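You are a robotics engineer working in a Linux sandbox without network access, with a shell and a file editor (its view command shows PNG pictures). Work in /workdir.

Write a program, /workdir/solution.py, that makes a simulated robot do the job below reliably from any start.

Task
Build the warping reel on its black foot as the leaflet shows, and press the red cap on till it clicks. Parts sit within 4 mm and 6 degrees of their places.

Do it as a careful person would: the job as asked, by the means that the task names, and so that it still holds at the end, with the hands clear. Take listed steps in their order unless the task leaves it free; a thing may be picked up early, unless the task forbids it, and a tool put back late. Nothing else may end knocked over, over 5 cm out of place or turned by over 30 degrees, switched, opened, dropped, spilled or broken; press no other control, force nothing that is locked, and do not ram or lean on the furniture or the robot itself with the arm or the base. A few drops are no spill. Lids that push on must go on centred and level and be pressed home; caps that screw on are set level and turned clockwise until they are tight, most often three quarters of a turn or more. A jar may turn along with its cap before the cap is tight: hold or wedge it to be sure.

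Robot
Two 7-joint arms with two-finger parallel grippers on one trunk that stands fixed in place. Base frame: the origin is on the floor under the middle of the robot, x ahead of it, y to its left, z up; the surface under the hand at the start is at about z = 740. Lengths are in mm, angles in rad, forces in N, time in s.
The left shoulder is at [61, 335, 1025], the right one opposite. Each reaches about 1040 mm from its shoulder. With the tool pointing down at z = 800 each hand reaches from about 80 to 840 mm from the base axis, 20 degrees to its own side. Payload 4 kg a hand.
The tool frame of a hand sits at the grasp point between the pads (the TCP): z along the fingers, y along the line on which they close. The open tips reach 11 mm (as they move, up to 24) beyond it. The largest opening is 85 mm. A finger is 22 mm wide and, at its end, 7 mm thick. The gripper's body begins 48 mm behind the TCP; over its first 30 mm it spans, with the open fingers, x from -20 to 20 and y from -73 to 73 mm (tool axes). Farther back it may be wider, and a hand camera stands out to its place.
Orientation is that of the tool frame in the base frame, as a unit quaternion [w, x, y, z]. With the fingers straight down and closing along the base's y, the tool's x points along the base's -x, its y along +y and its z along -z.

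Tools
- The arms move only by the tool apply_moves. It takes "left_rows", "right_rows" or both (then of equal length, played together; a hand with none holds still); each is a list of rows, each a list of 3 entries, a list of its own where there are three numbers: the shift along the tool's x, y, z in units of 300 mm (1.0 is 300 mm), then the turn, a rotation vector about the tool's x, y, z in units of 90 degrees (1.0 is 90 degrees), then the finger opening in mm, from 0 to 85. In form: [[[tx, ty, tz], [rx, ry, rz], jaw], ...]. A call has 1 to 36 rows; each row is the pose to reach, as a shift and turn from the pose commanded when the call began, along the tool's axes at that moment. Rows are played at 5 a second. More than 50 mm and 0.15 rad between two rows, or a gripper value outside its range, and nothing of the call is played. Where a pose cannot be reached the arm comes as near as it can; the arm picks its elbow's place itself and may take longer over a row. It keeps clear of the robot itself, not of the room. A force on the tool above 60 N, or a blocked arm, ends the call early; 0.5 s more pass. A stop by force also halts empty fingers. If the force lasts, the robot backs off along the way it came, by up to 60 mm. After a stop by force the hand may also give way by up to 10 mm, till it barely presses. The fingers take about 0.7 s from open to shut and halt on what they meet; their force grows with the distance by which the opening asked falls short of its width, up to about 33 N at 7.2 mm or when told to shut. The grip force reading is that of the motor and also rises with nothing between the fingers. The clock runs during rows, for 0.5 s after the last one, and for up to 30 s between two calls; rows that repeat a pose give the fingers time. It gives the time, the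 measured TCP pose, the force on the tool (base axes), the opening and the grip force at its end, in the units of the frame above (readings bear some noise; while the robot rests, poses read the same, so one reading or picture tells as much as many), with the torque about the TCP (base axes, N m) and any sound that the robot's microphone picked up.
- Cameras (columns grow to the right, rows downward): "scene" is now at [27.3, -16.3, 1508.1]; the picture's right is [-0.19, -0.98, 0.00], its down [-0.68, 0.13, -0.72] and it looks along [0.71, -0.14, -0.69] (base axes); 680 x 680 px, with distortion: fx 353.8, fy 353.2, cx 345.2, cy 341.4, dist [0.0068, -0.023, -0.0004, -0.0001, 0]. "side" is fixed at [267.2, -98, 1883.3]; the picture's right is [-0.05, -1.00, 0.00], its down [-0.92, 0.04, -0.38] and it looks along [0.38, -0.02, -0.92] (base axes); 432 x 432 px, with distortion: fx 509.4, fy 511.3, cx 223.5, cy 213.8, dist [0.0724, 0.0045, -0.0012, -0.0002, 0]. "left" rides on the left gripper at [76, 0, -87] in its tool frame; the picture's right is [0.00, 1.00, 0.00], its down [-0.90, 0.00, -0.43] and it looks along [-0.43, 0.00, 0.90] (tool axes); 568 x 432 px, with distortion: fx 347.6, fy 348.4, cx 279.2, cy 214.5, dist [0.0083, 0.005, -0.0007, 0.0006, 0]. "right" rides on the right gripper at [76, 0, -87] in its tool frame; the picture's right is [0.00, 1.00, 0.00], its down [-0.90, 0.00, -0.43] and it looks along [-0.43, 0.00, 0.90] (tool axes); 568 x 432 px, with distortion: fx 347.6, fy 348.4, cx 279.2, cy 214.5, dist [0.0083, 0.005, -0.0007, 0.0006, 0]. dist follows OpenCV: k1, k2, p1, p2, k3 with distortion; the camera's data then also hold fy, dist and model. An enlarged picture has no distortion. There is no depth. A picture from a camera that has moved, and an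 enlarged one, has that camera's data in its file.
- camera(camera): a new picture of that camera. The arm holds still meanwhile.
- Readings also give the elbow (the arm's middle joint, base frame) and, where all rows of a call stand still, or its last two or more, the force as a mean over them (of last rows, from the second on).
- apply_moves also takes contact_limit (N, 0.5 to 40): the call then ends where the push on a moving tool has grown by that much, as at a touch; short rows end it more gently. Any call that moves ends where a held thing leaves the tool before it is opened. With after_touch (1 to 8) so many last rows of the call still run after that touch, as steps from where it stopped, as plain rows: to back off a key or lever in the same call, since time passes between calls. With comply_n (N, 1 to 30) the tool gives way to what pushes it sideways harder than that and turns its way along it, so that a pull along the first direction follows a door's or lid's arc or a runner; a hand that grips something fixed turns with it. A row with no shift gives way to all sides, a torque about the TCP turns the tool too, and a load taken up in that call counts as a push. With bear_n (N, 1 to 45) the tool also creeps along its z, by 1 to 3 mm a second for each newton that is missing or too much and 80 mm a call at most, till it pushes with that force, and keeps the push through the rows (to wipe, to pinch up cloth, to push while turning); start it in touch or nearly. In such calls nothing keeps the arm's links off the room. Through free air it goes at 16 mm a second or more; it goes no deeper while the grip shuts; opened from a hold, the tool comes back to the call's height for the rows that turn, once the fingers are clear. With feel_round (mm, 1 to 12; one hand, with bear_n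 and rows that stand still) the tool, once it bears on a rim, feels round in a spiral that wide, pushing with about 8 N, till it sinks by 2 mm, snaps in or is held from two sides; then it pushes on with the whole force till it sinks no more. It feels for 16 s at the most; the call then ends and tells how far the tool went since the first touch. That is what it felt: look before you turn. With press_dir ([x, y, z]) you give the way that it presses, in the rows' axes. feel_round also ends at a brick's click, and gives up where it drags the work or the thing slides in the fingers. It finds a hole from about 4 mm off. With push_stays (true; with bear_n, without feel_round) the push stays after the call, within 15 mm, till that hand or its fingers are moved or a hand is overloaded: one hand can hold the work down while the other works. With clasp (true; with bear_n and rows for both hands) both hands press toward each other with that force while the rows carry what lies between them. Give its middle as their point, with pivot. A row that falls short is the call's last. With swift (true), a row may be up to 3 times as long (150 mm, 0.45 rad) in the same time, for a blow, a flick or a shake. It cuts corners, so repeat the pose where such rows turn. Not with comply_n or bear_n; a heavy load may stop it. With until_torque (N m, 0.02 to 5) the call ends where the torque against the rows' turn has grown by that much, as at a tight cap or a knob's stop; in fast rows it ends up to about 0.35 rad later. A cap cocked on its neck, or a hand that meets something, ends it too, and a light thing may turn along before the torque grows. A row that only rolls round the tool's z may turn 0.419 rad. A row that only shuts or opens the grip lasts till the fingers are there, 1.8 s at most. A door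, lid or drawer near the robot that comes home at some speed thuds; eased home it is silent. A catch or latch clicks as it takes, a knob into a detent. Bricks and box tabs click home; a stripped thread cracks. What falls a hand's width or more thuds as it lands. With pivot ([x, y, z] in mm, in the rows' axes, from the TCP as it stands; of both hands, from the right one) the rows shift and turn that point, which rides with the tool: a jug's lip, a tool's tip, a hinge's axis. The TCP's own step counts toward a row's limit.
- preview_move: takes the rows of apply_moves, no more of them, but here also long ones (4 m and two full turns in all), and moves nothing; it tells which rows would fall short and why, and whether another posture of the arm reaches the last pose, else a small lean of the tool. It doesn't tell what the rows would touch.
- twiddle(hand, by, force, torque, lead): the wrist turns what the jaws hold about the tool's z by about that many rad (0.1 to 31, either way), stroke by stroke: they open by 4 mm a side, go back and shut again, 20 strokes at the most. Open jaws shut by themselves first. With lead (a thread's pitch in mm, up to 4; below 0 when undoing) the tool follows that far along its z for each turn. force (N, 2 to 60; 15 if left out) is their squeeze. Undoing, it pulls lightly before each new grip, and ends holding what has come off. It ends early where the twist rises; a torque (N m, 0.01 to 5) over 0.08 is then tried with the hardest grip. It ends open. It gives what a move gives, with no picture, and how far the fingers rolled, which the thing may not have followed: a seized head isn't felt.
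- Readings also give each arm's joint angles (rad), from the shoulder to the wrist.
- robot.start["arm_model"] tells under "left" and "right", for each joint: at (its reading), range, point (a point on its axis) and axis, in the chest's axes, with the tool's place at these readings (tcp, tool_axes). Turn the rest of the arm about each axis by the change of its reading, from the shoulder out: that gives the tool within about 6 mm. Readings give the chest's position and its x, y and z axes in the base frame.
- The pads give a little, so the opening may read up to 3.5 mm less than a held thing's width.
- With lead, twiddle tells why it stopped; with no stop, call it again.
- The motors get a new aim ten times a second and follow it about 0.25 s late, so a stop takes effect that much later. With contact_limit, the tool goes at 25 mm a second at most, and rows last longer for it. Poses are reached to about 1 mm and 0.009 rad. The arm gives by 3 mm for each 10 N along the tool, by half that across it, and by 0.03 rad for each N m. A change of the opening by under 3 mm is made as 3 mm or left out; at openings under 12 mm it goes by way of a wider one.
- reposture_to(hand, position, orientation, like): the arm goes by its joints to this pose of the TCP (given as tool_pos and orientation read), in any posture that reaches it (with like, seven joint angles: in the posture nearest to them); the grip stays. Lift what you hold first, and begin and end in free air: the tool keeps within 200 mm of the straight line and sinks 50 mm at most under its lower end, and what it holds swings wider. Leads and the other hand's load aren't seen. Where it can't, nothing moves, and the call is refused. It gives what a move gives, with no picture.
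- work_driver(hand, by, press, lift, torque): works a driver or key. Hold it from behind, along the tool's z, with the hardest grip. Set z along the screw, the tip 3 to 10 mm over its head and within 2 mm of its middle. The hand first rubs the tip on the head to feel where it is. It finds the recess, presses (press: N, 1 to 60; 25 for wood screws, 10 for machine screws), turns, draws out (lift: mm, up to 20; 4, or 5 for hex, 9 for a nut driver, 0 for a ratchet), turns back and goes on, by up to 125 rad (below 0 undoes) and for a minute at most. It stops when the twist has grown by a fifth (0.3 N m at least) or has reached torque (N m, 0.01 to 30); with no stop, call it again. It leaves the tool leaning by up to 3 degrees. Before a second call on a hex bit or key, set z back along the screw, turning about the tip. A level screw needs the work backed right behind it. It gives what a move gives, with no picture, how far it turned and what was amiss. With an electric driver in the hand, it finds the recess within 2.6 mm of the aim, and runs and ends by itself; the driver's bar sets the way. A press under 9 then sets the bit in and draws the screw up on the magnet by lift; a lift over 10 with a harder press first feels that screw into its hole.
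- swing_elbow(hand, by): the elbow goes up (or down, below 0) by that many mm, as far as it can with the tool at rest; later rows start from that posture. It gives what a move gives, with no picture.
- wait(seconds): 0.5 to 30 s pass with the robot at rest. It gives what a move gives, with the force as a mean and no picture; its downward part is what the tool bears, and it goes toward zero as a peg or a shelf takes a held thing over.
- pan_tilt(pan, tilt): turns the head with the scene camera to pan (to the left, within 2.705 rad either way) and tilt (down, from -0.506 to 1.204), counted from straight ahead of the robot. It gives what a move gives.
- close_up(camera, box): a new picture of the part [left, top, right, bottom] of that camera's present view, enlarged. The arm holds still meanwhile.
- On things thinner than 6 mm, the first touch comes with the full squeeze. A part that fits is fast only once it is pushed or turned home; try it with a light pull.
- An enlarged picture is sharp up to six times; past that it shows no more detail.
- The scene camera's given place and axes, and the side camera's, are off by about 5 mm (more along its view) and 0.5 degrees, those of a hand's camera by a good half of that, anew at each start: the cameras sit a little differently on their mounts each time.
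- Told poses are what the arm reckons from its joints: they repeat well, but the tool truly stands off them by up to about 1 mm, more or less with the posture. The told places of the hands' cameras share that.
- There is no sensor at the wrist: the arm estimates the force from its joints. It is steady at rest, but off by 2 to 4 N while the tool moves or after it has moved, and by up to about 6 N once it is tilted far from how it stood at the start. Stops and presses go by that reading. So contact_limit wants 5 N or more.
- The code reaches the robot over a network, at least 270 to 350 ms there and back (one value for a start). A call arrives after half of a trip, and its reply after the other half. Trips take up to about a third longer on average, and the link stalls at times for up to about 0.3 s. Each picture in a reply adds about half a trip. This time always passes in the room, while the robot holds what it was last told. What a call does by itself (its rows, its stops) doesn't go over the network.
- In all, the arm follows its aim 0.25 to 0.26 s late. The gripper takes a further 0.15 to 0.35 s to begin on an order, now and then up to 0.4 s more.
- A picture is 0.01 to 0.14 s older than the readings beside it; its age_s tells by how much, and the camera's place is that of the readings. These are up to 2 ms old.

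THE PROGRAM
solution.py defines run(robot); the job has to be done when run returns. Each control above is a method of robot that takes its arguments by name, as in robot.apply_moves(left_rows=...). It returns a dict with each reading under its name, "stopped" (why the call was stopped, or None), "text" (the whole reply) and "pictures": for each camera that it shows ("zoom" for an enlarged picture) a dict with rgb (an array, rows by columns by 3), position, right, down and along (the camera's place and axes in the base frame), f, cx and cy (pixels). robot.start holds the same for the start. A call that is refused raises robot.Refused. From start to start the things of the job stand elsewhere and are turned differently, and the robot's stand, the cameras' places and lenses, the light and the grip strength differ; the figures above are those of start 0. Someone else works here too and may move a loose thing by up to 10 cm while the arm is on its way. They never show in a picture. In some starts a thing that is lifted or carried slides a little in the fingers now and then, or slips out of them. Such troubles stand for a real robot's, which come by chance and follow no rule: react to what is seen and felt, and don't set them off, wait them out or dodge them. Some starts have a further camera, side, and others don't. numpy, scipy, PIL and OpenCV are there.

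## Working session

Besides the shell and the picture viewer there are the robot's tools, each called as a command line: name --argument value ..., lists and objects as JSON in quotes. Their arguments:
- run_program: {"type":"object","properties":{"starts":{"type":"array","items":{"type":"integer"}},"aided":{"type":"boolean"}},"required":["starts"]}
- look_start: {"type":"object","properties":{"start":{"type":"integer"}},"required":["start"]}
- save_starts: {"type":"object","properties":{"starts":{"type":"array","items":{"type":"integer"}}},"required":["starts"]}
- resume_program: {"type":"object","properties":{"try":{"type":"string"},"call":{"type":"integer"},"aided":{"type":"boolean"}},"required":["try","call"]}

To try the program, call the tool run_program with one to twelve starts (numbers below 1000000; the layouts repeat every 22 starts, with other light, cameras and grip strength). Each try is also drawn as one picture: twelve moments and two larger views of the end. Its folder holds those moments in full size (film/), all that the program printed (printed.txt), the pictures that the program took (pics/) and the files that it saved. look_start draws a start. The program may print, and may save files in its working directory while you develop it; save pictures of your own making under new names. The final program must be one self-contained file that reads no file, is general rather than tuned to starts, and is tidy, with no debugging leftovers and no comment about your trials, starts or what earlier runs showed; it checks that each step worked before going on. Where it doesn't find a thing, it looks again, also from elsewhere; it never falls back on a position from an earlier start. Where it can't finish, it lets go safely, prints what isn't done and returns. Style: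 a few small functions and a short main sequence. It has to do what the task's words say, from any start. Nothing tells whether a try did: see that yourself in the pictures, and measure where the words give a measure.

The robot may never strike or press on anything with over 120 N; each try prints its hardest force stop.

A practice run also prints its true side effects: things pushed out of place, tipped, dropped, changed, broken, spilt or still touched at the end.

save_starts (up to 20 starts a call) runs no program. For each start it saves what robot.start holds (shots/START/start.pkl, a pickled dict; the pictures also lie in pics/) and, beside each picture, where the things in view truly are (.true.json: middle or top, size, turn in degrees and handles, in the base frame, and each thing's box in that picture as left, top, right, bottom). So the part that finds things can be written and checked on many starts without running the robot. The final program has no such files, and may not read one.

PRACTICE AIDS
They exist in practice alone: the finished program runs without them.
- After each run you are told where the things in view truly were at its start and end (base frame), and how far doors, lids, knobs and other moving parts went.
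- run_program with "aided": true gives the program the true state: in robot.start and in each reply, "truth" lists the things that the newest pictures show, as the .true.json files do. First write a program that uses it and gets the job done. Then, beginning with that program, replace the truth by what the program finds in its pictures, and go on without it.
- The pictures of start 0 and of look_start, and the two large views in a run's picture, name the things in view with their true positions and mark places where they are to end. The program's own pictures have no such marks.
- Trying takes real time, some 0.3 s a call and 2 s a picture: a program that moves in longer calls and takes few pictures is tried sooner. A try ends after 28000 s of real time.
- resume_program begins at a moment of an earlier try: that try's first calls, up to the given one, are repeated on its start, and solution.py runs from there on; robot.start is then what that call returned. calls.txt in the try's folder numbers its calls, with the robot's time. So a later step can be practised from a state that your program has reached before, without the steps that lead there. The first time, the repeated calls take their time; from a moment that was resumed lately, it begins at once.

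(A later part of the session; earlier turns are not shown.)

```bash
cd /workdir; cut -c1-200 runs/013_start12/printed.txt | sed -n 18,95p; sed -n 95,116p runs/013_start12/calls.txt
```

```text
[25s #7]       stave [663.4, -275.2, 824.0] yaw 3.1 lean [-0.2, -0.1] False 0.62
[25s #7]       rack [597.0, -308.8, 740.0] yaw 3.1 lean [0.0, -0.0] False 0.84
[36s #9]    fit calibrate foot [543.9, -29.1, 737.6] yaw -0.0 lean [0.0, 0.0] True 0.76
[44s #10]    travel left [-0.01, 0.91] now 1.09 [1.621, 1.07, 0.724, 1.321, 0.421, 1.121, -1.965]
[44s #11]    fit calibrate foot [548.7, -27.0, 738.6] yaw 0.0 lean [-0.0, 0.0] True 0.68
[50s #13]    fit calibrate foot [542.7, -28.4, 737.1] yaw -0.0 lean [0.0, 0.0] True 0.78
[55s #15]    fit calibrate foot [540.8, -26.5, 737.7] yaw -0.0 lean [0.0, 0.0] True 0.72
[55s #15] calib left [-3.41 -1.71 -3.58] [-0.38 -0.24  0.06] foot [545.1, -24.3, 740.0] yaw 0.0 lean [0.0, 0.0]
[71s #19]    fit calibrate foot [547.0, -25.3, 743.5] yaw 0.0 lean [-0.0, 0.0] True 0.68
[77s #21]    fit calibrate foot [545.7, -23.3, 743.7] yaw 0.0 lean [-0.0, 0.0] True 0.74
[82s #23]    fit calibrate foot [547.8, -24.4, 743.7] yaw 0.0 lean [-0.0, 0.0] True 0.82
[88s #25]    fit calibrate foot [546.2, -26.9, 743.8] yaw 0.0 lean [0.0, 0.0] True 0.79
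[88s #25] calib right [0.26 2.9  3.34] [-0.07 -0.23 -0.  ] foot [544.8, -25.3, 740.0] yaw 0.0 lean [0.0, 0.0]
[90s #26] SAVED 0 built
[101s #30]    fit inspect rack [594.3, -311.4, 740.0] yaw 1.9 lean [0.0, -0.0] True 0.6
[101s #30]    seated? bearing ring [544.8, -25.3, 770.0] yaw 0.0 lean [0.0, 0.0] 0.0 0.0
[101s #30] scan 2 bearing ring sure
[101s #30]       bearing ring [641.9, -398.9, 747.7] yaw 0.9 lean [1.3, -8.7] True 0.88
[101s #30]    CPU plan 4.6
[101s #30] TAKE bearing ring [641.9, -398.9, 747.7] yaw 0.9 lean [1.3, -8.7] at [639.3, -408.9, 763.6] head 69 tilt 63
[110s #32]    fit take bearing ring [642.2, -399.0, 748.6] yaw 0.3 lean [1.0, -9.1] True 0.95
[120s #37] took right 52.1 at [639.9, -409.3, 810.4] head 68 tilt 63 [-1.065, 1.494, -1.127, 1.232, 0.093, 1.016, 1.679]
[128s #40] held bearing ring [522.8, -76.8, 958.6] yaw 0.0 lean [-0.9, -0.4] moved [ 0.7 -0.2 -0.3] [ 0.7 -0.9  0.1] 0.93
[128s #40]    fit follow_reel foot [545.1, -25.2, 740.0] yaw 0.0 lean [-0.0, -0.0] True 0.67
[128s #40]    fit measure_seat x [545.0, -25.3, 740.0] yaw 0.0 lean [0.0, -0.0] True 0.63
[128s #40] seat [545.  -25.3 770. ] at [518.8, -84.0, 976.8] head 68 tilt 55 [-0.763, 0.848, -1.272, 2.051, 0.023, 0.164, 1.054]
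[138s #46] over: off [  0.2   0.3 183.9]
[153s #51] lowered: True off [ 0.3 -0.   0.2] [-0.3, 2.1, 3.4]
[157s #54]    seated? bearing ring [545.2, -25.4, 770.6] yaw -0.0 lean [0.1, 0.1] 0.87 1.0
[159s #55] SAVED 1 built
[176s #61]    fit inspect rack [594.3, -311.4, 740.0] yaw 1.9 lean [0.0, -0.0] False 0.0
[176s #61]    seated? cross arm [544.6, -24.5, 782.3] yaw -94.7 lean [-0.1, -0.9] 0.2 0.0
[176s #61] scan 2 cross arm sure
[176s #61]       cross arm [608.1, 156.8, 751.6] yaw 1.3 lean [0.1, -0.2] True 0.82
[176s #61]       cross arm [606.8, 212.6, 751.8] yaw 1.3 lean [-0.0, -1.1] DOWN True 0.87
[176s #61]       cross arm [604.1, 325.1, 751.9] yaw 1.2 lean [0.0, 1.0] DOWN True 0.83
[176s #61]       cross arm [605.6, 269.1, 751.5] yaw 1.3 lean [0.2, -1.4] True 0.84
[176s #61]    CPU scan 5.9
[176s #61] TAKE cross arm [608.1, 156.8, 751.6] yaw 1.3 lean [0.1, -0.2] at [555.2, 155.5, 769.9] head 1 tilt 35
[185s #63]    fit take cross arm [608.9, 156.9, 751.7] yaw 1.3 lean [0.1, -0.1] True 0.85
[198s #71] took left 25.9 at [556.6, 155.1, 815.0] head 2 tilt 35 [0.916, 0.7, 0.572, 2.142, 0.239, -0.152, -0.829]
[206s #74] held cross arm [574.7, -19.2, 961.9] yaw -80.0 lean [0.3, -0.3] moved [0.  0.7 0.3] [0.  0.3 0.1] 0.87
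[206s #74]    fit follow_reel foot [545.2, -23.8, 740.0] yaw 0.0 lean [0.0, 0.0] True 0.77
[206s #74]    fit measure_seat x [545.4, -24.0, 740.0] yaw 0.0 lean [0.0, 0.0] True 0.66
[206s #74] seat [545.4 -24.  783. ] at [565.5, 32.4, 982.5] head -80 tilt 35 [-0.412, 1.049, -1.503, 1.51, 0.824, 0.967, 0.391]
[216s #80] over: off [ -0.2  -0.4 176.1]
[231s #85] lowered: True off [-0.   0.2 -1.7] [-1.7, -3.2, 4.2]
[234s #88]    seated? cross arm [545.7, -24.4, 779.2] yaw -79.9 lean [0.2, 0.2] 0.81 1.0
[236s #89] SAVED 2 built
[236s #89] TAKE cross arm [606.8, 212.6, 751.8] yaw 1.3 lean [-0.0, -1.1] DOWN at [554.4, 211.8, 770.4] head 1 tilt 28
[244s #91]    fit take cross arm [607.3, 213.0, 751.9] yaw 1.4 lean [-0.1, -1.1] DOWN True 0.91
[256s #98] took left 25.9 at [555.3, 211.7, 816.0] head 1 tilt 28 [0.009, 0.646, -0.431, 2.087, 1.649, 0.387, -1.885]
[263s #101] held cross arm [541.1, 6.2, 956.9] yaw 9.8 lean [-2.4, -1.0] DOWN moved [ 0.7  0.4 -4.6] [-1.5  2.3 -0.2] 0.92
[263s #101]    fit follow_reel foot [544.7, -24.0, 740.0] yaw 0.0 lean [-0.0, 0.0] True 0.77
[263s #101]    fit measure_seat x [544.8, -23.9, 740.0] yaw -0.0 lean [-0.0, -0.0] True 0.67
[263s #101] seat [544.8 -23.9 783. ] at [488.9, -3.6, 982.3] head 10 tilt 28 [0.436, 0.562, -0.726, 1.585, 0.93, 1.143, -1.644]
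[272s #106] over: off [ -0.2  -0.  176.2]
[284s #111]    stopped: stopped in row 7 (left hand): the force on the tool changed by as much as was asked; the commanded pose now li
[286s #111] lowered: False off [0.2 0.1 4.8] [3.4, -0.1, 2.5]
[286s #112]    stopped: stopped in row 16 (left hand): the held thing left the tool; the commanded pose is now the measured one
[290s #112] TROUBLE the cross arm slipped out of the fingers
[292s #113] SAVED 2 built
the cross arm slipped out of the fingers
[298s #115]    fit follow_reel foot [544.7, -24.0, 740.0] yaw 0.0 lean [0.0, 0.0] False 0.14
[298s #115]    fit follow_reel foot [544.7, -24.0, 740.0] yaw 0.0 lean [0.0, 0.0] False 0.14
[298s #115] TROUBLE the foot is not where it was
the foot is not where it was
[298s #116]    fit follow_reel foot [544.7, -24.0, 740.0] yaw 0.0 lean [0.0, 0.0] False 0.14
[298s #116]    fit follow_reel foot [544.7, -24.0, 740.0] yaw 0.0 lean [0.0, 0.0] False 0.14
[298s #116] TROUBLE the foot is not where it was
the foot is not where it was
[298s #117]    fit follow_reel foot [544.7, -24.0, 740.0] yaw 0.0 lean [0.0, 0.0] False 0.14
[298s #117]    fit follow_reel foot [544.7, -24.0, 740.0] yaw 0.0 lean [0.0, 0.0] False 0.14
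[298s #117] TROUBLE the foot is not where it was
the foot is not where it was
[298s #118]    fit follow_reel foot [544.7, -24.0, 740.0] yaw 0.0 lean [0.0, 0.0] False 0.14
[298s #118]    fit follow_reel foot [544.7, -24.0, 740.0] yaw 0.0 lean [0.0, 0.0] False 0.14
[298s #118] TROUBLE the foot is not where it was
95 250.2 s apply_moves
96 252.3 s apply_moves
97 254.3 s apply_moves
98 256.2 s apply_moves
99 263.1 s apply_moves
100 263.4 s camera
101 263.9 s close_up
102 266.5 s apply_moves
103 267.9 s apply_moves
104 269.1 s apply_moves
105 270.4 s apply_moves
106 271.6 s apply_moves
107 275.9 s apply_moves
108 278.7 s apply_moves
109 281.6 s apply_moves
110 284.0 s apply_moves
111 286.4 s apply_moves
112 290.5 s apply_moves
113 291.8 s wait
114 297.6 s apply_moves
115 298.0 s close_up
116 298.7 s close_up
```

View /workdir/runs/013_start12/film.png

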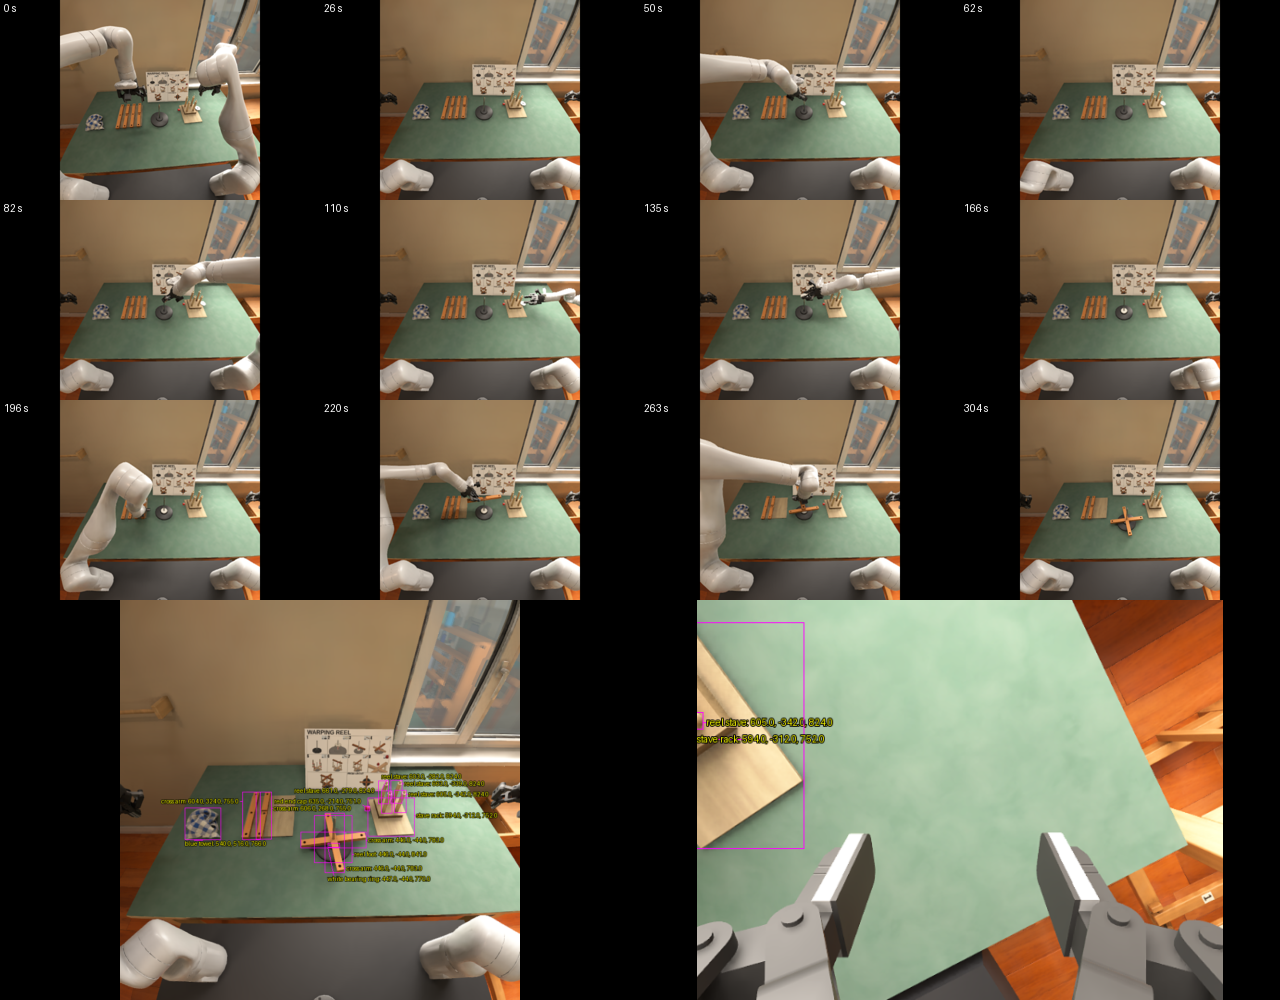

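```bash
cd /workdir; ls; ls runs; wc -l dev/*.py; cat runs/013_start12/printed.txt | tail -80; ls runs/013_start12 runs/013_start12/film
```

```text
dev
dev_v1
pics
runs
shots
solution.py
start0
002_start0
003_start0
004_start0
005_start0
006_start0
007_start0
008_start0
009_start0
010_start0
011_start1
011_start12
012_start12
013_start12
    34 dev/base0.py
    50 dev/dbg.py
     4 dev/ed.py
     2 dev/env.py
   128 dev/footer.py
    91 dev/mock.py
    12 dev/mont.py
   289 dev/p1_geom.py
   246 dev/p2_vision.py
   243 dev/p3_find.py
   293 dev/p4_hand.py
   125 dev/p5_grip.py
   212 dev/p6_bench.py
   278 dev/p7_job.py
     8 dev/pic.py
  2015 total
[120s #37] took right 52.1 at [639.9, -409.3, 810.4] head 68 tilt 63 [-1.065, 1.494, -1.127, 1.232, 0.093, 1.016, 1.679]
[128s #40] held bearing ring [522.8, -76.8, 958.6] yaw 0.0 lean [-0.9, -0.4] moved [ 0.7 -0.2 -0.3] [ 0.7 -0.9  0.1] 0.93
[128s #40]    fit follow_reel foot [545.1, -25.2, 740.0] yaw 0.0 lean [-0.0, -0.0] True 0.67
[128s #40]    fit measure_seat x [545.0, -25.3, 740.0] yaw 0.0 lean [0.0, -0.0] True 0.63
[128s #40] seat [545.  -25.3 770. ] at [518.8, -84.0, 976.8] head 68 tilt 55 [-0.763, 0.848, -1.272, 2.051, 0.023, 0.164, 1.054]
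[138s #46] over: off [  0.2   0.3 183.9]
[153s #51] lowered: True off [ 0.3 -0.   0.2] [-0.3, 2.1, 3.4]
[157s #54]    seated? bearing ring [545.2, -25.4, 770.6] yaw -0.0 lean [0.1, 0.1] 0.87 1.0
[159s #55] SAVED 1 built
[176s #61]    fit inspect rack [594.3, -311.4, 740.0] yaw 1.9 lean [0.0, -0.0] False 0.0
[176s #61]    seated? cross arm [544.6, -24.5, 782.3] yaw -94.7 lean [-0.1, -0.9] 0.2 0.0
[176s #61] scan 2 cross arm sure
[176s #61]       cross arm [608.1, 156.8, 751.6] yaw 1.3 lean [0.1, -0.2] True 0.82
[176s #61]       cross arm [606.8, 212.6, 751.8] yaw 1.3 lean [-0.0, -1.1] DOWN True 0.87
[176s #61]       cross arm [604.1, 325.1, 751.9] yaw 1.2 lean [0.0, 1.0] DOWN True 0.83
[176s #61]       cross arm [605.6, 269.1, 751.5] yaw 1.3 lean [0.2, -1.4] True 0.84
[176s #61]    CPU scan 5.9
[176s #61] TAKE cross arm [608.1, 156.8, 751.6] yaw 1.3 lean [0.1, -0.2] at [555.2, 155.5, 769.9] head 1 tilt 35
[185s #63]    fit take cross arm [608.9, 156.9, 751.7] yaw 1.3 lean [0.1, -0.1] True 0.85
[198s #71] took left 25.9 at [556.6, 155.1, 815.0] head 2 tilt 35 [0.916, 0.7, 0.572, 2.142, 0.239, -0.152, -0.829]
[206s #74] held cross arm [574.7, -19.2, 961.9] yaw -80.0 lean [0.3, -0.3] moved [0.  0.7 0.3] [0.  0.3 0.1] 0.87
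[206s #74]    fit follow_reel foot [545.2, -23.8, 740.0] yaw 0.0 lean [0.0, 0.0] True 0.77
[206s #74]    fit measure_seat x [545.4, -24.0, 740.0] yaw 0.0 lean [0.0, 0.0] True 0.66
[206s #74] seat [545.4 -24.  783. ] at [565.5, 32.4, 982.5] head -80 tilt 35 [-0.412, 1.049, -1.503, 1.51, 0.824, 0.967, 0.391]
[216s #80] over: off [ -0.2  -0.4 176.1]
[231s #85] lowered: True off [-0.   0.2 -1.7] [-1.7, -3.2, 4.2]
[234s #88]    seated? cross arm [545.7, -24.4, 779.2] yaw -79.9 lean [0.2, 0.2] 0.81 1.0
[236s #89] SAVED 2 built
[236s #89] TAKE cross arm [606.8, 212.6, 751.8] yaw 1.3 lean [-0.0, -1.1] DOWN at [554.4, 211.8, 770.4] head 1 tilt 28
[244s #91]    fit take cross arm [607.3, 213.0, 751.9] yaw 1.4 lean [-0.1, -1.1] DOWN True 0.91
[256s #98] took left 25.9 at [555.3, 211.7, 816.0] head 1 tilt 28 [0.009, 0.646, -0.431, 2.087, 1.649, 0.387, -1.885]
[263s #101] held cross arm [541.1, 6.2, 956.9] yaw 9.8 lean [-2.4, -1.0] DOWN moved [ 0.7  0.4 -4.6] [-1.5  2.3 -0.2] 0.92
[263s #101]    fit follow_reel foot [544.7, -24.0, 740.0] yaw 0.0 lean [-0.0, 0.0] True 0.77
[263s #101]    fit measure_seat x [544.8, -23.9, 740.0] yaw -0.0 lean [-0.0, -0.0] True 0.67
[263s #101] seat [544.8 -23.9 783. ] at [488.9, -3.6, 982.3] head 10 tilt 28 [0.436, 0.562, -0.726, 1.585, 0.93, 1.143, -1.644]
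[272s #106] over: off [ -0.2  -0.  176.2]
[284s #111]    stopped: stopped in row 7 (left hand): the force on the tool changed by as much as was asked; the commanded pose now li
[286s #111] lowered: False off [0.2 0.1 4.8] [3.4, -0.1, 2.5]
[286s #112]    stopped: stopped in row 16 (left hand): the held thing left the tool; the commanded pose is now the measured one
[290s #112] TROUBLE the cross arm slipped out of the fingers
[292s #113] SAVED 2 built
the cross arm slipped out of the fingers
[298s #115]    fit follow_reel foot [544.7, -24.0, 740.0] yaw 0.0 lean [0.0, 0.0] False 0.14
[298s #115]    fit follow_reel foot [544.7, -24.0, 740.0] yaw 0.0 lean [0.0, 0.0] False 0.14
[298s #115] TROUBLE the foot is not where it was
the foot is not where it was
[298s #116]    fit follow_reel foot [544.7, -24.0, 740.0] yaw 0.0 lean [0.0, 0.0] False 0.14
[298s #116]    fit follow_reel foot [544.7, -24.0, 740.0] yaw 0.0 lean [0.0, 0.0] False 0.14
[298s #116] TROUBLE the foot is not where it was
the foot is not where it was
[298s #117]    fit follow_reel foot [544.7, -24.0, 740.0] yaw 0.0 lean [0.0, 0.0] False 0.14
[298s #117]    fit follow_reel foot [544.7, -24.0, 740.0] yaw 0.0 lean [0.0, 0.0] False 0.14
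[298s #117] TROUBLE the foot is not where it was
the foot is not where it was
[298s #118]    fit follow_reel foot [544.7, -24.0, 740.0] yaw 0.0 lean [0.0, 0.0] False 0.14
[298s #118]    fit follow_reel foot [544.7, -24.0, 740.0] yaw 0.0 lean [0.0, 0.0] False 0.14
[298s #118] TROUBLE the foot is not where it was
the foot is not where it was
[298s #119]    fit follow_reel foot [544.7, -24.0, 740.0] yaw 0.0 lean [0.0, 0.0] False 0.14
[298s #119]    fit follow_reel foot [544.7, -24.0, 740.0] yaw 0.0 lean [0.0, 0.0] False 0.14
[298s #119] TROUBLE the foot is not where it was
the foot is not where it was
[298s #120]    fit follow_reel foot [544.7, -24.0, 740.0] yaw 0.0 lean [0.0, 0.0] False 0.16
[298s #120]    fit follow_reel foot [544.7, -24.0, 740.0] yaw 0.0 lean [0.0, 0.0] False 0.16
[298s #120] TROUBLE the foot is not where it was
the foot is not where it was
[298s #121]    fit follow_reel foot [544.7, -24.0, 740.0] yaw 0.0 lean [0.0, 0.0] False 0.16
[298s #121]    fit follow_reel foot [544.7, -24.0, 740.0] yaw 0.0 lean [0.0, 0.0] False 0.16
[298s #121] TROUBLE the foot is not where it was
the foot is not where it was
[298s #122]    fit follow_reel foot [544.7, -24.0, 740.0] yaw 0.0 lean [0.0, 0.0] False 0.14
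[298s #122]    fit follow_reel foot [544.7, -24.0, 740.0] yaw 0.0 lean [0.0, 0.0] False 0.14
[298s #122] TROUBLE the foot is not where it was
the foot is not where it was
[298s #123]    fit follow_reel foot [544.7, -24.0, 740.0] yaw 0.0 lean [0.0, 0.0] False 0.13
[298s #123]    fit follow_reel foot [544.7, -24.0, 740.0] yaw 0.0 lean [0.0, 0.0] False 0.13
[298s #123] TROUBLE the foot is not where it was
the foot is not where it was
Not done: cross arm, stave, stave, stave, stave, cross arm, cross arm, cap
[298s #123] END wall 370 cpu 27
runs/013_start12:
bench_113.z
bench_26.z
bench_55.z
bench_89.z
calls.txt
film
film.png
ov_007_scan.jpg
ov_030_scan.jpg
ov_032_take.jpg
ov_040_seat.jpg
ov_054_seated.jpg
ov_061_scan.jpg
ov_063_take.jpg
ov_074_seat.jpg
ov_088_seated.jpg
ov_091_take.jpg
ov_101_seat.jpg
pics
printed.txt
solution.py
st_007_scan_ARM.pkl
st_007_scan_CAP.pkl
st_007_scan_RING.pkl
st_007_scan_STAVE.pkl
st_030_scan_RING.pkl
st_032_take.pkl
st_040_held.pkl
st_054_seated.pkl
st_061_scan_ARM.pkl
st_063_take.pkl
st_074_held.pkl
st_088_seated.pkl
st_091_take.pkl
st_101_held.pkl

runs/013_start12/film:
00_0s.png
01_26s.png
02_50s.png
03_62s.png
04_82s.png
05_110s.png
06_135s.png
07_166s.png
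08_196s.png
09_220s.png
10_263s.png
11_304s.png
```

```bash
cd /workdir; cat dev/p1_geom.py dev/p2_vision.py
```

```text
"""Builds the warping reel: ring, lower cross, four staves, upper cross, cap.

Every part is found by its colour and measured by fitting its edges to pictures of a hand camera.
Just before it goes on, the held part and its seat are measured in the same picture.
Lengths are in mm, angles in degrees; a pose is a 4 x 4 matrix in the base frame.
"""
from contextlib import suppress
from functools import cached_property, lru_cache, partial
from itertools import accumulate, chain, islice, product

import cv2
import numpy as np
from numpy.linalg import inv, norm
from scipy.optimize import least_squares
from scipy.spatial import ConvexHull, KDTree
from scipy.spatial.transform import Rotation

TABLE_Z = 740.0
UP = np.array([0.0, 0.0, 1.0])


# ---------------------------------------------------------------- poses

def frame(at=(0, 0, 0), axes=np.eye(3)):
    pose = np.eye(4)
    pose[:3, :3], pose[:3, 3] = axes, at
    return pose


def shift(x=0.0, y=0.0, z=0.0):
    return frame((x, y, z))


def turn(x=0.0, y=0.0, z=0.0, about=(0, 0, 0)):
    """The turn by a rotation vector about a point."""
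    axes = Rotation.from_rotvec([x, y, z], degrees=True).as_matrix()
    return frame(about - axes @ about, axes)


def turn_of(pose):
    return Rotation.from_matrix(pose[:3, :3]).as_rotvec(degrees=True)


def carry(pose, points):
    return np.asarray(points, float) @ pose[:3, :3].T + pose[:3, 3]


def unit(vectors):
    return vectors / np.maximum(norm(vectors, axis=-1, keepdims=True), 1e-9)


def bearing(vector):
    return np.degrees(np.arctan2(vector[1], vector[0]))


def angle_between(a, b):
    return np.degrees(np.arccos(np.clip(unit(a) @ unit(b), -1, 1)))


def wrapped(angle, period=360.0):
    return (angle + period / 2) % period - period / 2


def between(start, end, share):
    """The pose that lies this share of the straight way from one pose to another."""
    axes = start[:3, :3] @ turn(*(share * turn_of(inv(start) @ end)))[:3, :3]
    return frame(start[:3, 3] + share * (end[:3, 3] - start[:3, 3]), axes)


def span(start, end):
    """How far apart two poses are, with each degree of turn counted as 3 mm."""
    way = inv(start) @ end
    return norm(way[:3, 3]) + 3 * norm(turn_of(way))


def heading_of(tool):
    """The side of the tool that the camera is on."""
    return bearing(tool[:3, 1]) + 90


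def aside(tool, swing, way, rise=0.0):
    """The tool's pose, raised and shifted on the level at an angle to its heading."""
    return frame(carry(turn(z=heading_of(tool) + swing), (way, 0, rise))) @ tool


def pointing(heading, tilt):
    """Tool axes with the fingers tilted from straight down toward a heading, and the camera on top."""
    return turn(z=heading) @ turn(y=-tilt) @ turn(x=180)


# ---------------------------------------------------------------- shapes

def line(start, end, spacing):
    """Points along a line, each followed by its direction."""
    start, end = np.asarray(start, float), np.asarray(end, float)
    count = max(int(round(norm(end - start) / spacing)), 1)
    points = start + np.outer((np.arange(count) + 0.5) / count, end - start)
    return np.hstack([points, np.tile(unit(end - start), (count, 1))])


def circle(radius, z, x=0.0, count=None):
    """Points round a level circle, each followed by its direction."""
    count = count or int(np.clip(8 * radius, 24, 96))
    angle = np.arange(count) * 2 * np.pi / count
    cos, sin, zero = np.cos(angle), np.sin(angle), np.zeros(count)
    return np.c_[x + radius * cos, radius * sin, zero + z, -sin, cos, zero]


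def box(xs, ys, zs):
    return np.array(list(product(xs, ys, zs)), float)


def ball(centre, radius):
    return centre + radius * np.vstack([np.eye(3), -np.eye(3)])


def prism_edges(outline, half_width, spacing):
    """The edges of an outline in x and z that is drawn out along y."""
    edges = [line((x, -half_width, z), (x, half_width, z), spacing / 1.5) for x, z in outline]
    for (x0, z0), (x1, z1), y in zip(outline * 2, (outline[1:] + outline[:1]) * 2,
                                     np.repeat([-half_width, half_width], len(outline))):
        edges.append(line((x0, y, z0), (x1, y, z1), spacing))
    return np.vstack(edges)


class Shape:
    """A solid made of convex pieces, each given by its corners, with the edges that show in a picture."""

    def __init__(self, pieces, edges=np.empty((0, 6)), name="", colour=""):
        self.pieces, self.sharp_edges, self.name, self.colour = pieces, edges, name, colour
        self.hulls = [ConvexHull(piece) for piece in pieces]
        self.planes = [np.unique(hull.equations.round(4), axis=0) for hull in self.hulls]
        self.corners = np.vstack(pieces)

    @cached_property
    def skin(self):
        """Points on the surface, close enough together to test for collisions."""
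        points = [self.corners]
        for hull in self.hulls:
            ends = {tuple(sorted((face[k], face[k - 1]))) for face in hull.simplices for k in range(3)}
            points += [line(hull.points[a], hull.points[b], 8)[:, :3] for a, b in ends]
        points = np.vstack(points)
        cells = np.unique(np.floor(points / 5), axis=0, return_index=True)[1]
        return np.vstack([self.corners, points[cells]])

    def edges(self, eye):
        return self.sharp_edges

    def gap(self, points):
        """How far each point is outside the solid, or somewhat less."""
        return np.min([(points @ planes[:, :3].T + planes[:, 3]).max(1) for planes in self.planes], axis=0)

    def hides(self, points, eye, swell):
        """Which points lie behind the solid, swollen by a margin, as seen from the eye."""
        hidden = np.zeros(len(points), bool)
        for planes in self.planes:
            outside = points @ planes[:, :3].T + planes[:, 3] - swell
            slope = (eye - points) @ planes[:, :3].T
            crossing = -outside / np.where(np.abs(slope) < 1e-9, 1e-9, slope)
            enter = np.where(slope < 0, crossing, 0).max(1)
            leave = np.where(slope >= 0, crossing, 0.85).min(1)
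            hidden |= np.maximum(enter, 0) < np.minimum(leave, 0.85)
        return hidden


class Turned(Shape):
    """A solid of revolution about z, given as convex sections, each a list of (radius, z)."""

    def __init__(self, sections, bores=(), name="", colour=""):
        self.sections = sections
        pieces = [np.vstack([circle(r, z, count=20)[:, :3] for r, z in section]) for section in sections]
        rims = sorted({rim for section in sections for rim in section} | set(bores))
        super().__init__(pieces, np.vstack([circle(r, z) for r, z in rims]), name, colour)

    def edges(self, eye):
        """The rims, and the outlines of the walls as seen from the eye."""
        edges = [self.sharp_edges]
        for section in self.sections:
            for (r0, z0), (r1, z1) in zip(section, section[1:]):
                cos = (r0 + (r1 - r0) * (eye[2] - z0) / (z1 - z0)) / max(norm(eye[:2]), 1e-6)
                for side in (-1, 1) if abs(cos) < 1 else ():
                    angle = np.arctan2(eye[1], eye[0]) + side * np.arccos(cos)
                    x, y = np.cos(angle), np.sin(angle)
                    spacing = 2.5 if z1 - z0 > 30 else 1.0
                    edges.append(line((r0 * x, r0 * y, z0), (r1 * x, r1 * y, z1), spacing))
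        return np.vstack(edges)


class Thing:
    """A shape at a pose; `sure` tells that the pose was measured from close by."""

    def __init__(self, shape, pose):
        self.shape, self.pose, self.sure = shape, pose, False

    @property
    def at(self):
        return self.pose[:3, 3]

    def gap(self, points):
        """The least distance of these points from the thing, up to 30 mm."""
        local = carry(inv(self.pose), points)
        corners = self.shape.corners
        near = local[((local > corners.min(0) - 30) & (local < corners.max(0) + 30)).all(1)]
        return min(self.shape.gap(near).min(), 30.0) if len(near) else 30.0

    def clearance(self, others):
        skin = carry(self.pose, self.shape.skin)
        gaps = [other.gap(skin) for other in others]
        gaps += [self.gap(carry(other.pose, other.shape.skin)) for other, gap in zip(others, gaps) if gap < 30]
        return min(gaps, default=30.0)

    def corners(self):
        return carry(self.pose, self.shape.corners)

    def lowest(self):
        return self.corners()[:, 2].min()

    def surroundings(self, margin):
        return np.vstack([self.corners() + step for step in ball(0, margin)])

    def hides(self, points, eye, swell):
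        back = inv(self.pose)
        return self.shape.hides(carry(back, points), carry(back, eye), swell)


# ---------------------------------------------------------------- the parts of the kit and the hand

HOLE_X, NOTCH_X = 116.0, 13.7
BOSS_TOP, AXLE_TOP = 26.0, 202.0
LOWER_CROSS, UPPER_CROSS, CAP_LEVEL = BOSS_TOP + 17, BOSS_TOP + 155, AXLE_TOP - 1

FOOT = Turned([[(78, 0), (78, 11), (30.3, 18)], [(30.3, 18), (27, BOSS_TOP)],
               [(5, BOSS_TOP), (5, 190), (4, 191.5)], [(3, 191.5), (3, 200), (2, AXLE_TOP)]],
              name="foot", colour="grey")
RING = Turned([[(26.9, -4), (26.9, 4)]], [(5.3, -4), (5.3, 4)], "bearing ring", "white")
STAVE = Turned([[(2.5, -76), (5, -71), (5, -60)], [(9, -60), (9, 60)], [(5, 60), (5, 71), (2.5, 76)]],
               name="stave", colour="tan")
CAP = Turned([[(11, -9), (11, 4.6), (6.8, 9)]], [(3.3, -9)], "cap", "red")
ARM = Shape([box((-130, -NOTCH_X), (-13, 13), (-9, 9)), box((NOTCH_X, 130), (-13, 13), (-9, 9)),
             box((-20, 20), (-13, 13), (-9, 0))],
            np.vstack([prism_edges([(-130, -9), (130, -9), (130, 9), (NOTCH_X, 9), (NOTCH_X, 0), (-NOTCH_X, 0),
                                    (-NOTCH_X, 9), (-130, 9)], 13, 3)]
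                      + [circle(5.6, z, x) for x, top in ((-HOLE_X, 9), (0, 0), (HOLE_X, 9)) for z in (-9, top)]),
            "cross arm", "orange")
ARM_MIDDLE = Shape(ARM.pieces, ARM.sharp_edges[np.abs(ARM.sharp_edges[:, 0]) < 15])
ARM_END = Shape([box((-40, 14), (-13, 13), (-9, 9))],
                ARM.sharp_edges[ARM.sharp_edges[:, 0] > HOLE_X - 25] - (HOLE_X, 0, 0, 0, 0, 0))
DETAILS = {ARM: ARM_MIDDLE, STAVE: Turned(STAVE.sections[::2])}
AXLE_TIP = Turned([[(5, 188), *FOOT.sections[2][1:]], FOOT.sections[3]])
RACK = Shape([box((-105, 105), (-80, 80), (0, 6)), box((-15, 93), (-55, 55), (6, 24))],
             np.vstack([prism_edges([(-105, 0), (105, 0), (105, 6), (-105, 6)], 80, 5),
                        prism_edges([(-15, 6), (93, 6), (93, 24), (-15, 24)], 55, 5)]), "rack", "tan")
RACK_HOLES = [(x, y, 84.0) for x in (10, 68) for y in (-30, 30)]
LEAFLET = Shape([np.vstack([box((0, 193), (-210, 210), (0,)), box((94, 99), (-210, 210), (265,))])],
                prism_edges([(0, 0), (96, 265)], 210, 8))

CAMERA_MOUNT = shift(76, 0, -87) @ turn(y=-25.5) @ turn(z=90)
UPPER_ARM, FOREARM, WRIST_BEHIND = 420.8, 314.3, 309.5


def tip_reach(opening):
    """How far the finger tips, which move on an arc, reach beyond the TCP."""
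    return 23.0 + 57.15 * (np.sqrt(1 - (opening / 114.3 - 0.103) ** 2) - 0.995)


@lru_cache
def finger_tips(opening):
    tip, half = tip_reach(opening), opening / 2
    return Shape([box((-11, 11), (half, half + 7.5), (tip - 38, tip)) * (1, side, 1) for side in (-1, 1)])


@lru_cache
def hand_body(opening):
    """The hand without its finger tips: links, body, cameras and wrist."""
    tip, half = tip_reach(opening), opening / 2
    link = np.vstack([box((-14, 14), (half + 1, half + 10), (tip - 35,)),
                      box((-14, 14), (half + 1, half + 32), (tip - 48, tip - 57)),
                      box((-20, 20), (5, 62 + opening / 9), (-64, -92))])
    barrel = [np.vstack([circle(r, z, count=10)[:, :3] for z in zs])
              for r, zs in ((42, (-90, -150)), (46, (-150, -260)), (62, (-260, -365)))]
    return Shape([link, link * (1, -1, 1), box((-20, 20), (-25, 25), (-90, -48)), *barrel,
                  carry(CAMERA_MOUNT, box((-20, 20), (-14, 14), (-27, 0))), box((30, 78), (-8, 8), (-130, -100)),
                  box((30, 86), (-48, 48), (-170, -135)), box((-55, -30), (-18, 18), (-120, -76))])


def hand_at(pose, opening):
    return [Thing(finger_tips(round(opening)), pose), Thing(hand_body(round(opening)), pose)]


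# ---------------------------------------------------------------- pictures

HUES = {"green": (-0.17, 0.19), "grey": (0.03, 0.03), "tan": (0.19, 0.33), "orange": (0.45, 0.58),
        "red": (0.80, 0.12)}


class View:
    """A picture without distortion, with its camera's pose and the hand that shows in it."""

    def __init__(self, picture, correction=np.eye(4), hand=()):
        self.f, self.centre, self.hand = picture["f"], np.array([picture["cx"], picture["cy"]]) - 0.5, list(hand)
        self.rgb = np.ascontiguousarray(picture["rgb"]).astype(np.float32)
        if "dist" in picture:
            lens = np.array([[self.f, 0, self.centre[0]], [0, picture["fy"], self.centre[1]], [0, 0, 1]])
            ideal = lens.copy()
            ideal[1, 1] = self.f
            maps = cv2.initUndistortRectifyMap(lens, np.array(picture["dist"]), None, ideal,
                                               self.rgb.shape[1::-1], cv2.CV_32FC1)
            self.rgb = cv2.remap(self.rgb, *maps, cv2.INTER_LINEAR, borderMode=cv2.BORDER_REPLICATE)
        axes = Rotation.from_matrix(np.c_[picture["right"], picture["down"], picture["along"]]).as_matrix()
        self.pose = frame(picture["position"], axes) @ correction
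        self.eye, self.slopes = self.pose[:3, 3], {}
        self.table = np.ones(self.rgb.shape[:2], np.float32)

    def keep_to(self, corners):
        """Marks the pixels that show the table, given its corners."""
        grid = np.dstack(np.meshgrid(*(np.arange(size) for size in self.table.shape[::-1])))
        places, planes = self.on_level(grid[::4, ::4], TABLE_Z)[..., :2], ConvexHull(corners[:, :2]).equations
        inside = (places @ planes[:, :2].T + planes[:, 2]).max(2) < 0
        self.table = cv2.resize(inside.astype(np.float32), self.table.shape[::-1], interpolation=cv2.INTER_NEAREST)
        return self

    def pixels(self, points):
        local = (points - self.eye) @ self.pose[:3, :3]
        return self.f * local[..., :2] / np.maximum(local[..., 2:], 1e-3) + self.centre

    def rays(self, pixels):
        flat = (np.asarray(pixels, float) - self.centre) / self.f
        return unit(np.concatenate([flat, np.ones_like(flat[..., :1])], -1) @ self.pose[:3, :3].T)

    def on_level(self, pixels, z):
        rays = self.rays(pixels)
        return self.eye + rays * (z - self.eye[2]) / np.minimum(rays[..., 2:], -1e-3)

    def shows(self, points, things=()):
        """Which points are in the picture, and hidden neither by these things nor by the hand."""
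        pixels = self.pixels(points)
        shown = ((pixels > 4) & (pixels < np.array(self.rgb.shape[1::-1]) - 5)).all(1)
        for thing, swell in [(thing, -0.15) for thing in things] + [(thing, 0.8) for thing in self.hand]:
            shown[shown] = ~thing.hides(points[shown], self.eye, swell)
        return shown

    @staticmethod
    def sample(image, pixels):
        grid = pixels.astype(np.float32).reshape(len(pixels), -1, 2)
        return cv2.remap(image, grid, None, cv2.INTER_LINEAR).reshape(pixels.shape[:-1] + image.shape[2:])

    def contrast(self, pixels, normals, blur):
        """How sharply the colour changes along each normal, for the brightness there."""
        if blur not in self.slopes:
            soft = cv2.GaussianBlur(self.rgb, (0, 0), blur)
            dx, dy = (cv2.Sobel(soft, -1, *order, scale=blur / 8) for order in ((1, 0), (0, 1)))
            light = cv2.GaussianBlur(soft.mean(2), (0, 0), 3 * blur)[..., None] + 40
            self.slopes[blur] = np.dstack([(dx * dx).sum(2), (dx * dy).sum(2), (dy * dy).sum(2)]) / light ** 2
        xx, xy, yy = np.moveaxis(self.sample(self.slopes[blur], pixels), -1, 0)
        x, y = normals[..., 0], normals[..., 1]
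        across = np.sqrt(np.maximum(xx * x * x + 2 * xy * x * y + yy * y * y, 0))
        along = np.sqrt(np.maximum(xx * y * y - 2 * xy * x * y + yy * x * x, 0))
        return np.maximum(across - along, 0)

    @cached_property
    def colours(self):
        """A mask for each colour of the kit, with the table's green as the measure of the light."""
        logs = np.log(cv2.GaussianBlur(self.rgb, (0, 0), 1.0) + 4)
        hue, light = -np.diff(logs, axis=2), logs.mean(2)
        nearest = np.argmin([norm(hue - value, axis=2) for value in HUES.values()], axis=0)
        table = (nearest == 0) & (light > 3.8)
        table_light = np.log(110)
        if table.mean() > 0.03:
            hue, table_light = hue - 0.6 * (np.median(hue[table], 0) - HUES["green"]), np.median(light[table])
            nearest = np.argmin([norm(hue - value, axis=2) for value in HUES.values()], axis=0)
        masks = {name: nearest == k for k, name in enumerate(HUES)}
        wood, reddish = masks["tan"] | masks["orange"], hue[..., 0] > 0.285
        masks["tan"], masks["orange"] = wood & ~reddish, wood & reddish
        masks["white"] = (norm(hue - (0.03, 0.04), axis=2) < 0.16) & (light > min(table_light + 0.35, 5.3))
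        masks["grey"] &= ~masks["white"]
        return {name: mask.astype(np.float32) for name, mask in masks.items()}


# ---------------------------------------------------------------- fitting shapes to pictures

def visible_edges(things, view, others):
    """The points and directions of the things' edges that this view should show."""
    edges = []
    for thing in things:
        own = thing.shape.edges(carry(inv(thing.pose), view.eye))
        edges.append(np.hstack([carry(thing.pose, own[:, :3]), own[:, 3:] @ thing.pose[:3, :3].T]))
    edges = np.vstack(edges)
    edges = edges[view.shows(edges[:, :3], [*things, *others])]
    return edges[:, :3], edges[:, 3:]


def project_edges(view, points, directions):
    pixels = view.pixels(points)
    along = unit(view.pixels(points + 0.2 * directions) - pixels)
    return pixels, along[..., ::-1] * (1, -1)


def edge_scores(things, views, others, moves, blur=1.0):
    """For each move of the things, the share of their edges that the views bear out."""
    moves, total, count = np.array(moves), 0.0, 0
    for view in views:
        points, directions = visible_edges(things, view, others)
        if len(points):
            thin = slice(None, None, 1 + len(points) * len(moves) // 300000)
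            axes = moves[:, :3, :3].transpose(0, 2, 1)
            pixels, normals = project_edges(view, points[thin] @ axes + moves[:, None, :3, 3], directions[thin] @ axes)
            contrast = view.contrast(pixels, normals, blur)
            total += (contrast / (contrast + 0.02)).mean(1) * len(points)
            count += len(points)
    return np.zeros(len(moves)) + total / max(count, 40)


def edge_score(things, views, others=()):
    return edge_scores(things, views, others, [np.eye(4)])[0]


def likeness(things, views, others=()):
    """Like the edge score, with as much weight on an arm's middle or a stave's pegs as on all of it."""
    details = [Thing(DETAILS[thing.shape], thing.pose) for thing in things if thing.shape in DETAILS]
    score = edge_score(things, views, others)
    return (score + edge_score(details, views, [*things, *others])) / 2 if details else score


def move_all(things, move):
    for thing in things:
        thing.pose = move @ thing.pose


def blur_for(step, point, views):
    """The blur, in pixels, with which a search in steps of this length misses no edge near a point."""
    scale = max(view.f / norm(point - view.eye) for view in views)
    return float(2 ** np.round(np.log2(max(step * scale * 0.6, 1))))


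def search(things, views, others, reach, spin=0):
    """Shifts the things on the level by up to `reach`, and turns them, to where their edges show best."""
    step = max(reach / 10, min(1.5 * norm(things[0].at - view.eye) / view.f for view in views))
    offsets = np.arange(-round(reach / step), round(reach / step) + 1) * step
    steps = np.array(list(product(offsets, offsets, range(-spin, spin + 1))))
    turns = {angle: turn(z=angle, about=things[0].at) for angle in range(-spin, spin + 1)}
    moves = [shift(x, y) @ turns[angle] for x, y, angle in steps]
    scores = edge_scores(things, views, others, moves, blur_for(step, things[0].at, views))
    move_all(things, moves[np.argmax(scores - 0.0004 * norm(steps, axis=1))])


def slide(thing, views, others, reach):
    """Shifts a long thing along its length to where its edges show best."""
    along = thing.pose[:3, np.argmax(thing.shape.corners.max(0))]
    moves = [frame(along * way) for way in sorted(range(-reach, reach + 1), key=abs)]
    move_all([thing], moves[np.argmax(edge_scores([thing], views, others, moves))])


def edge_offsets(view, pixels, normals, window):
    """The way along each normal to the nearest clear edge, and how clear it is."""
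    steps = np.arange(-2 * window - 1, 2 * window + 1.1, 0.5)
    contrast = view.contrast(pixels[:, None] + steps[:, None] * normals[:, None], normals[:, None], 1.0)
    before, middle, after = contrast[:, :-4], contrast[:, 2:-2], contrast[:, 4:]
    peak = (middle >= contrast[:, 1:-3]) & (middle > contrast[:, 3:-1])
    clear = peak * middle ** 2 / (middle ** 2 + 0.02 ** 2)
    rows, best = np.arange(len(pixels)), np.argmax(clear * np.exp(-0.5 * (steps[2:-2] / window) ** 2), axis=1)
    before, middle, after = before[rows, best], middle[rows, best], after[rows, best]
    fine = np.clip(0.5 * (after - before) / np.maximum(2 * middle - before - after, 1e-6), -0.5, 0.5)
    return steps[2:-2][best] + fine, clear[rows, best]


def uncontested(pixels, normals, offsets):
    """Which edge points have found an edge that no other edge of the shape lies clearly nearer to."""
    found = pixels + offsets[:, None] * normals
    near = KDTree(pixels).query(found, 6)[1]
    rivals = np.abs(((found[:, None] - pixels[near]) * normals[near]).sum(2))
    alike = np.abs((normals[near] * normals[:, None]).sum(2)) > 0.9
    return ~(alike & (rivals < np.abs(offsets)[:, None] - 1)).any(1)


def fit(things, views, others, slack, windows=(5, 4, 3, 2, 1.5, 1.5)):
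    """Moves the things as one till their edges lie on those in the views; gives the share borne out.

    `slack` tells how far their pose may be off: along x, y, z and about x, y, z.
    """
    slack, moved = np.maximum(np.array(slack, float), 1e-3), np.zeros(6)
    for window in windows:
        pivot, rows, offsets, weights = things[0].at.copy(), [], [], []
        for view in views:
            points, directions = visible_edges(things, view, others)
            if len(points) < 6:
                continue
            pixels, normals = project_edges(view, points, directions)
            offset, clear = edge_offsets(view, pixels, normals, window)
            slope = np.stack([((view.pixels(points + 0.1 * axis) - pixels) * normals).sum(1) * 10
                              for axis in np.eye(3)], axis=1)
            rows.append(np.hstack([slope, np.radians(np.cross(points - pivot, slope))]))
            offsets.append(offset)
            weights.append(clear * uncontested(pixels, normals, offset) * min(1.0, 100 / len(points)))
        if not rows:
            return 0.0
        rows, offsets, weights, step = np.vstack(rows), np.hstack(offsets), np.hstack(weights), np.zeros(6)
        for spread in (window, window * 0.7, window * 0.5, window * 0.5):
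            weighted = rows.T * weights / (1 + ((offsets - rows @ step) / spread) ** 2) ** 2
            step = np.linalg.solve(weighted @ rows + np.diag(slack ** -2), weighted @ offsets - moved / slack ** 2)
        move_all(things, shift(*step[:3]) @ turn(*step[3:], about=pivot))
        moved += step
    return edge_score(things, views, others)


def refit(thing, views, others, reach, slack, least):
    """Looks for a thing close to its pose, and moves it there if the views bear it out well enough."""
    seen = Thing(thing.shape, thing.pose)
    search([seen], views, others, reach)
    fit([seen], views, others, slack)
    found = likeness([seen], views, others) > least
    if found:
        thing.pose = seen.pose
    return found


def best_of(guesses, views, others, slack, reach, judge=likeness):
    """Fits each guess, and gives the one that the views bear out best, with its score."""
    for guess in guesses:
        search([guess], views, others, reach)
        fit([guess], views, others, slack)
    scores = [judge([guess], views, others) for guess in guesses]
    return guesses[np.argmax(scores)], max(scores)


def colour_share(thing, views, others):
    """The share of the thing's place in the views that has its colour."""
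    core = np.vstack([line(piece.mean(0), corner, 3)[:-1, :3] for piece in thing.shape.pieces for corner in piece])
    core, found = carry(thing.pose, core), []
    for view in views:
        shown = core[view.shows(core, others)]
        if len(shown):
            found += list(view.sample(view.colours[thing.shape.colour], view.pixels(shown)))
    return np.mean(found) if len(found) > 10 else 0.0
```

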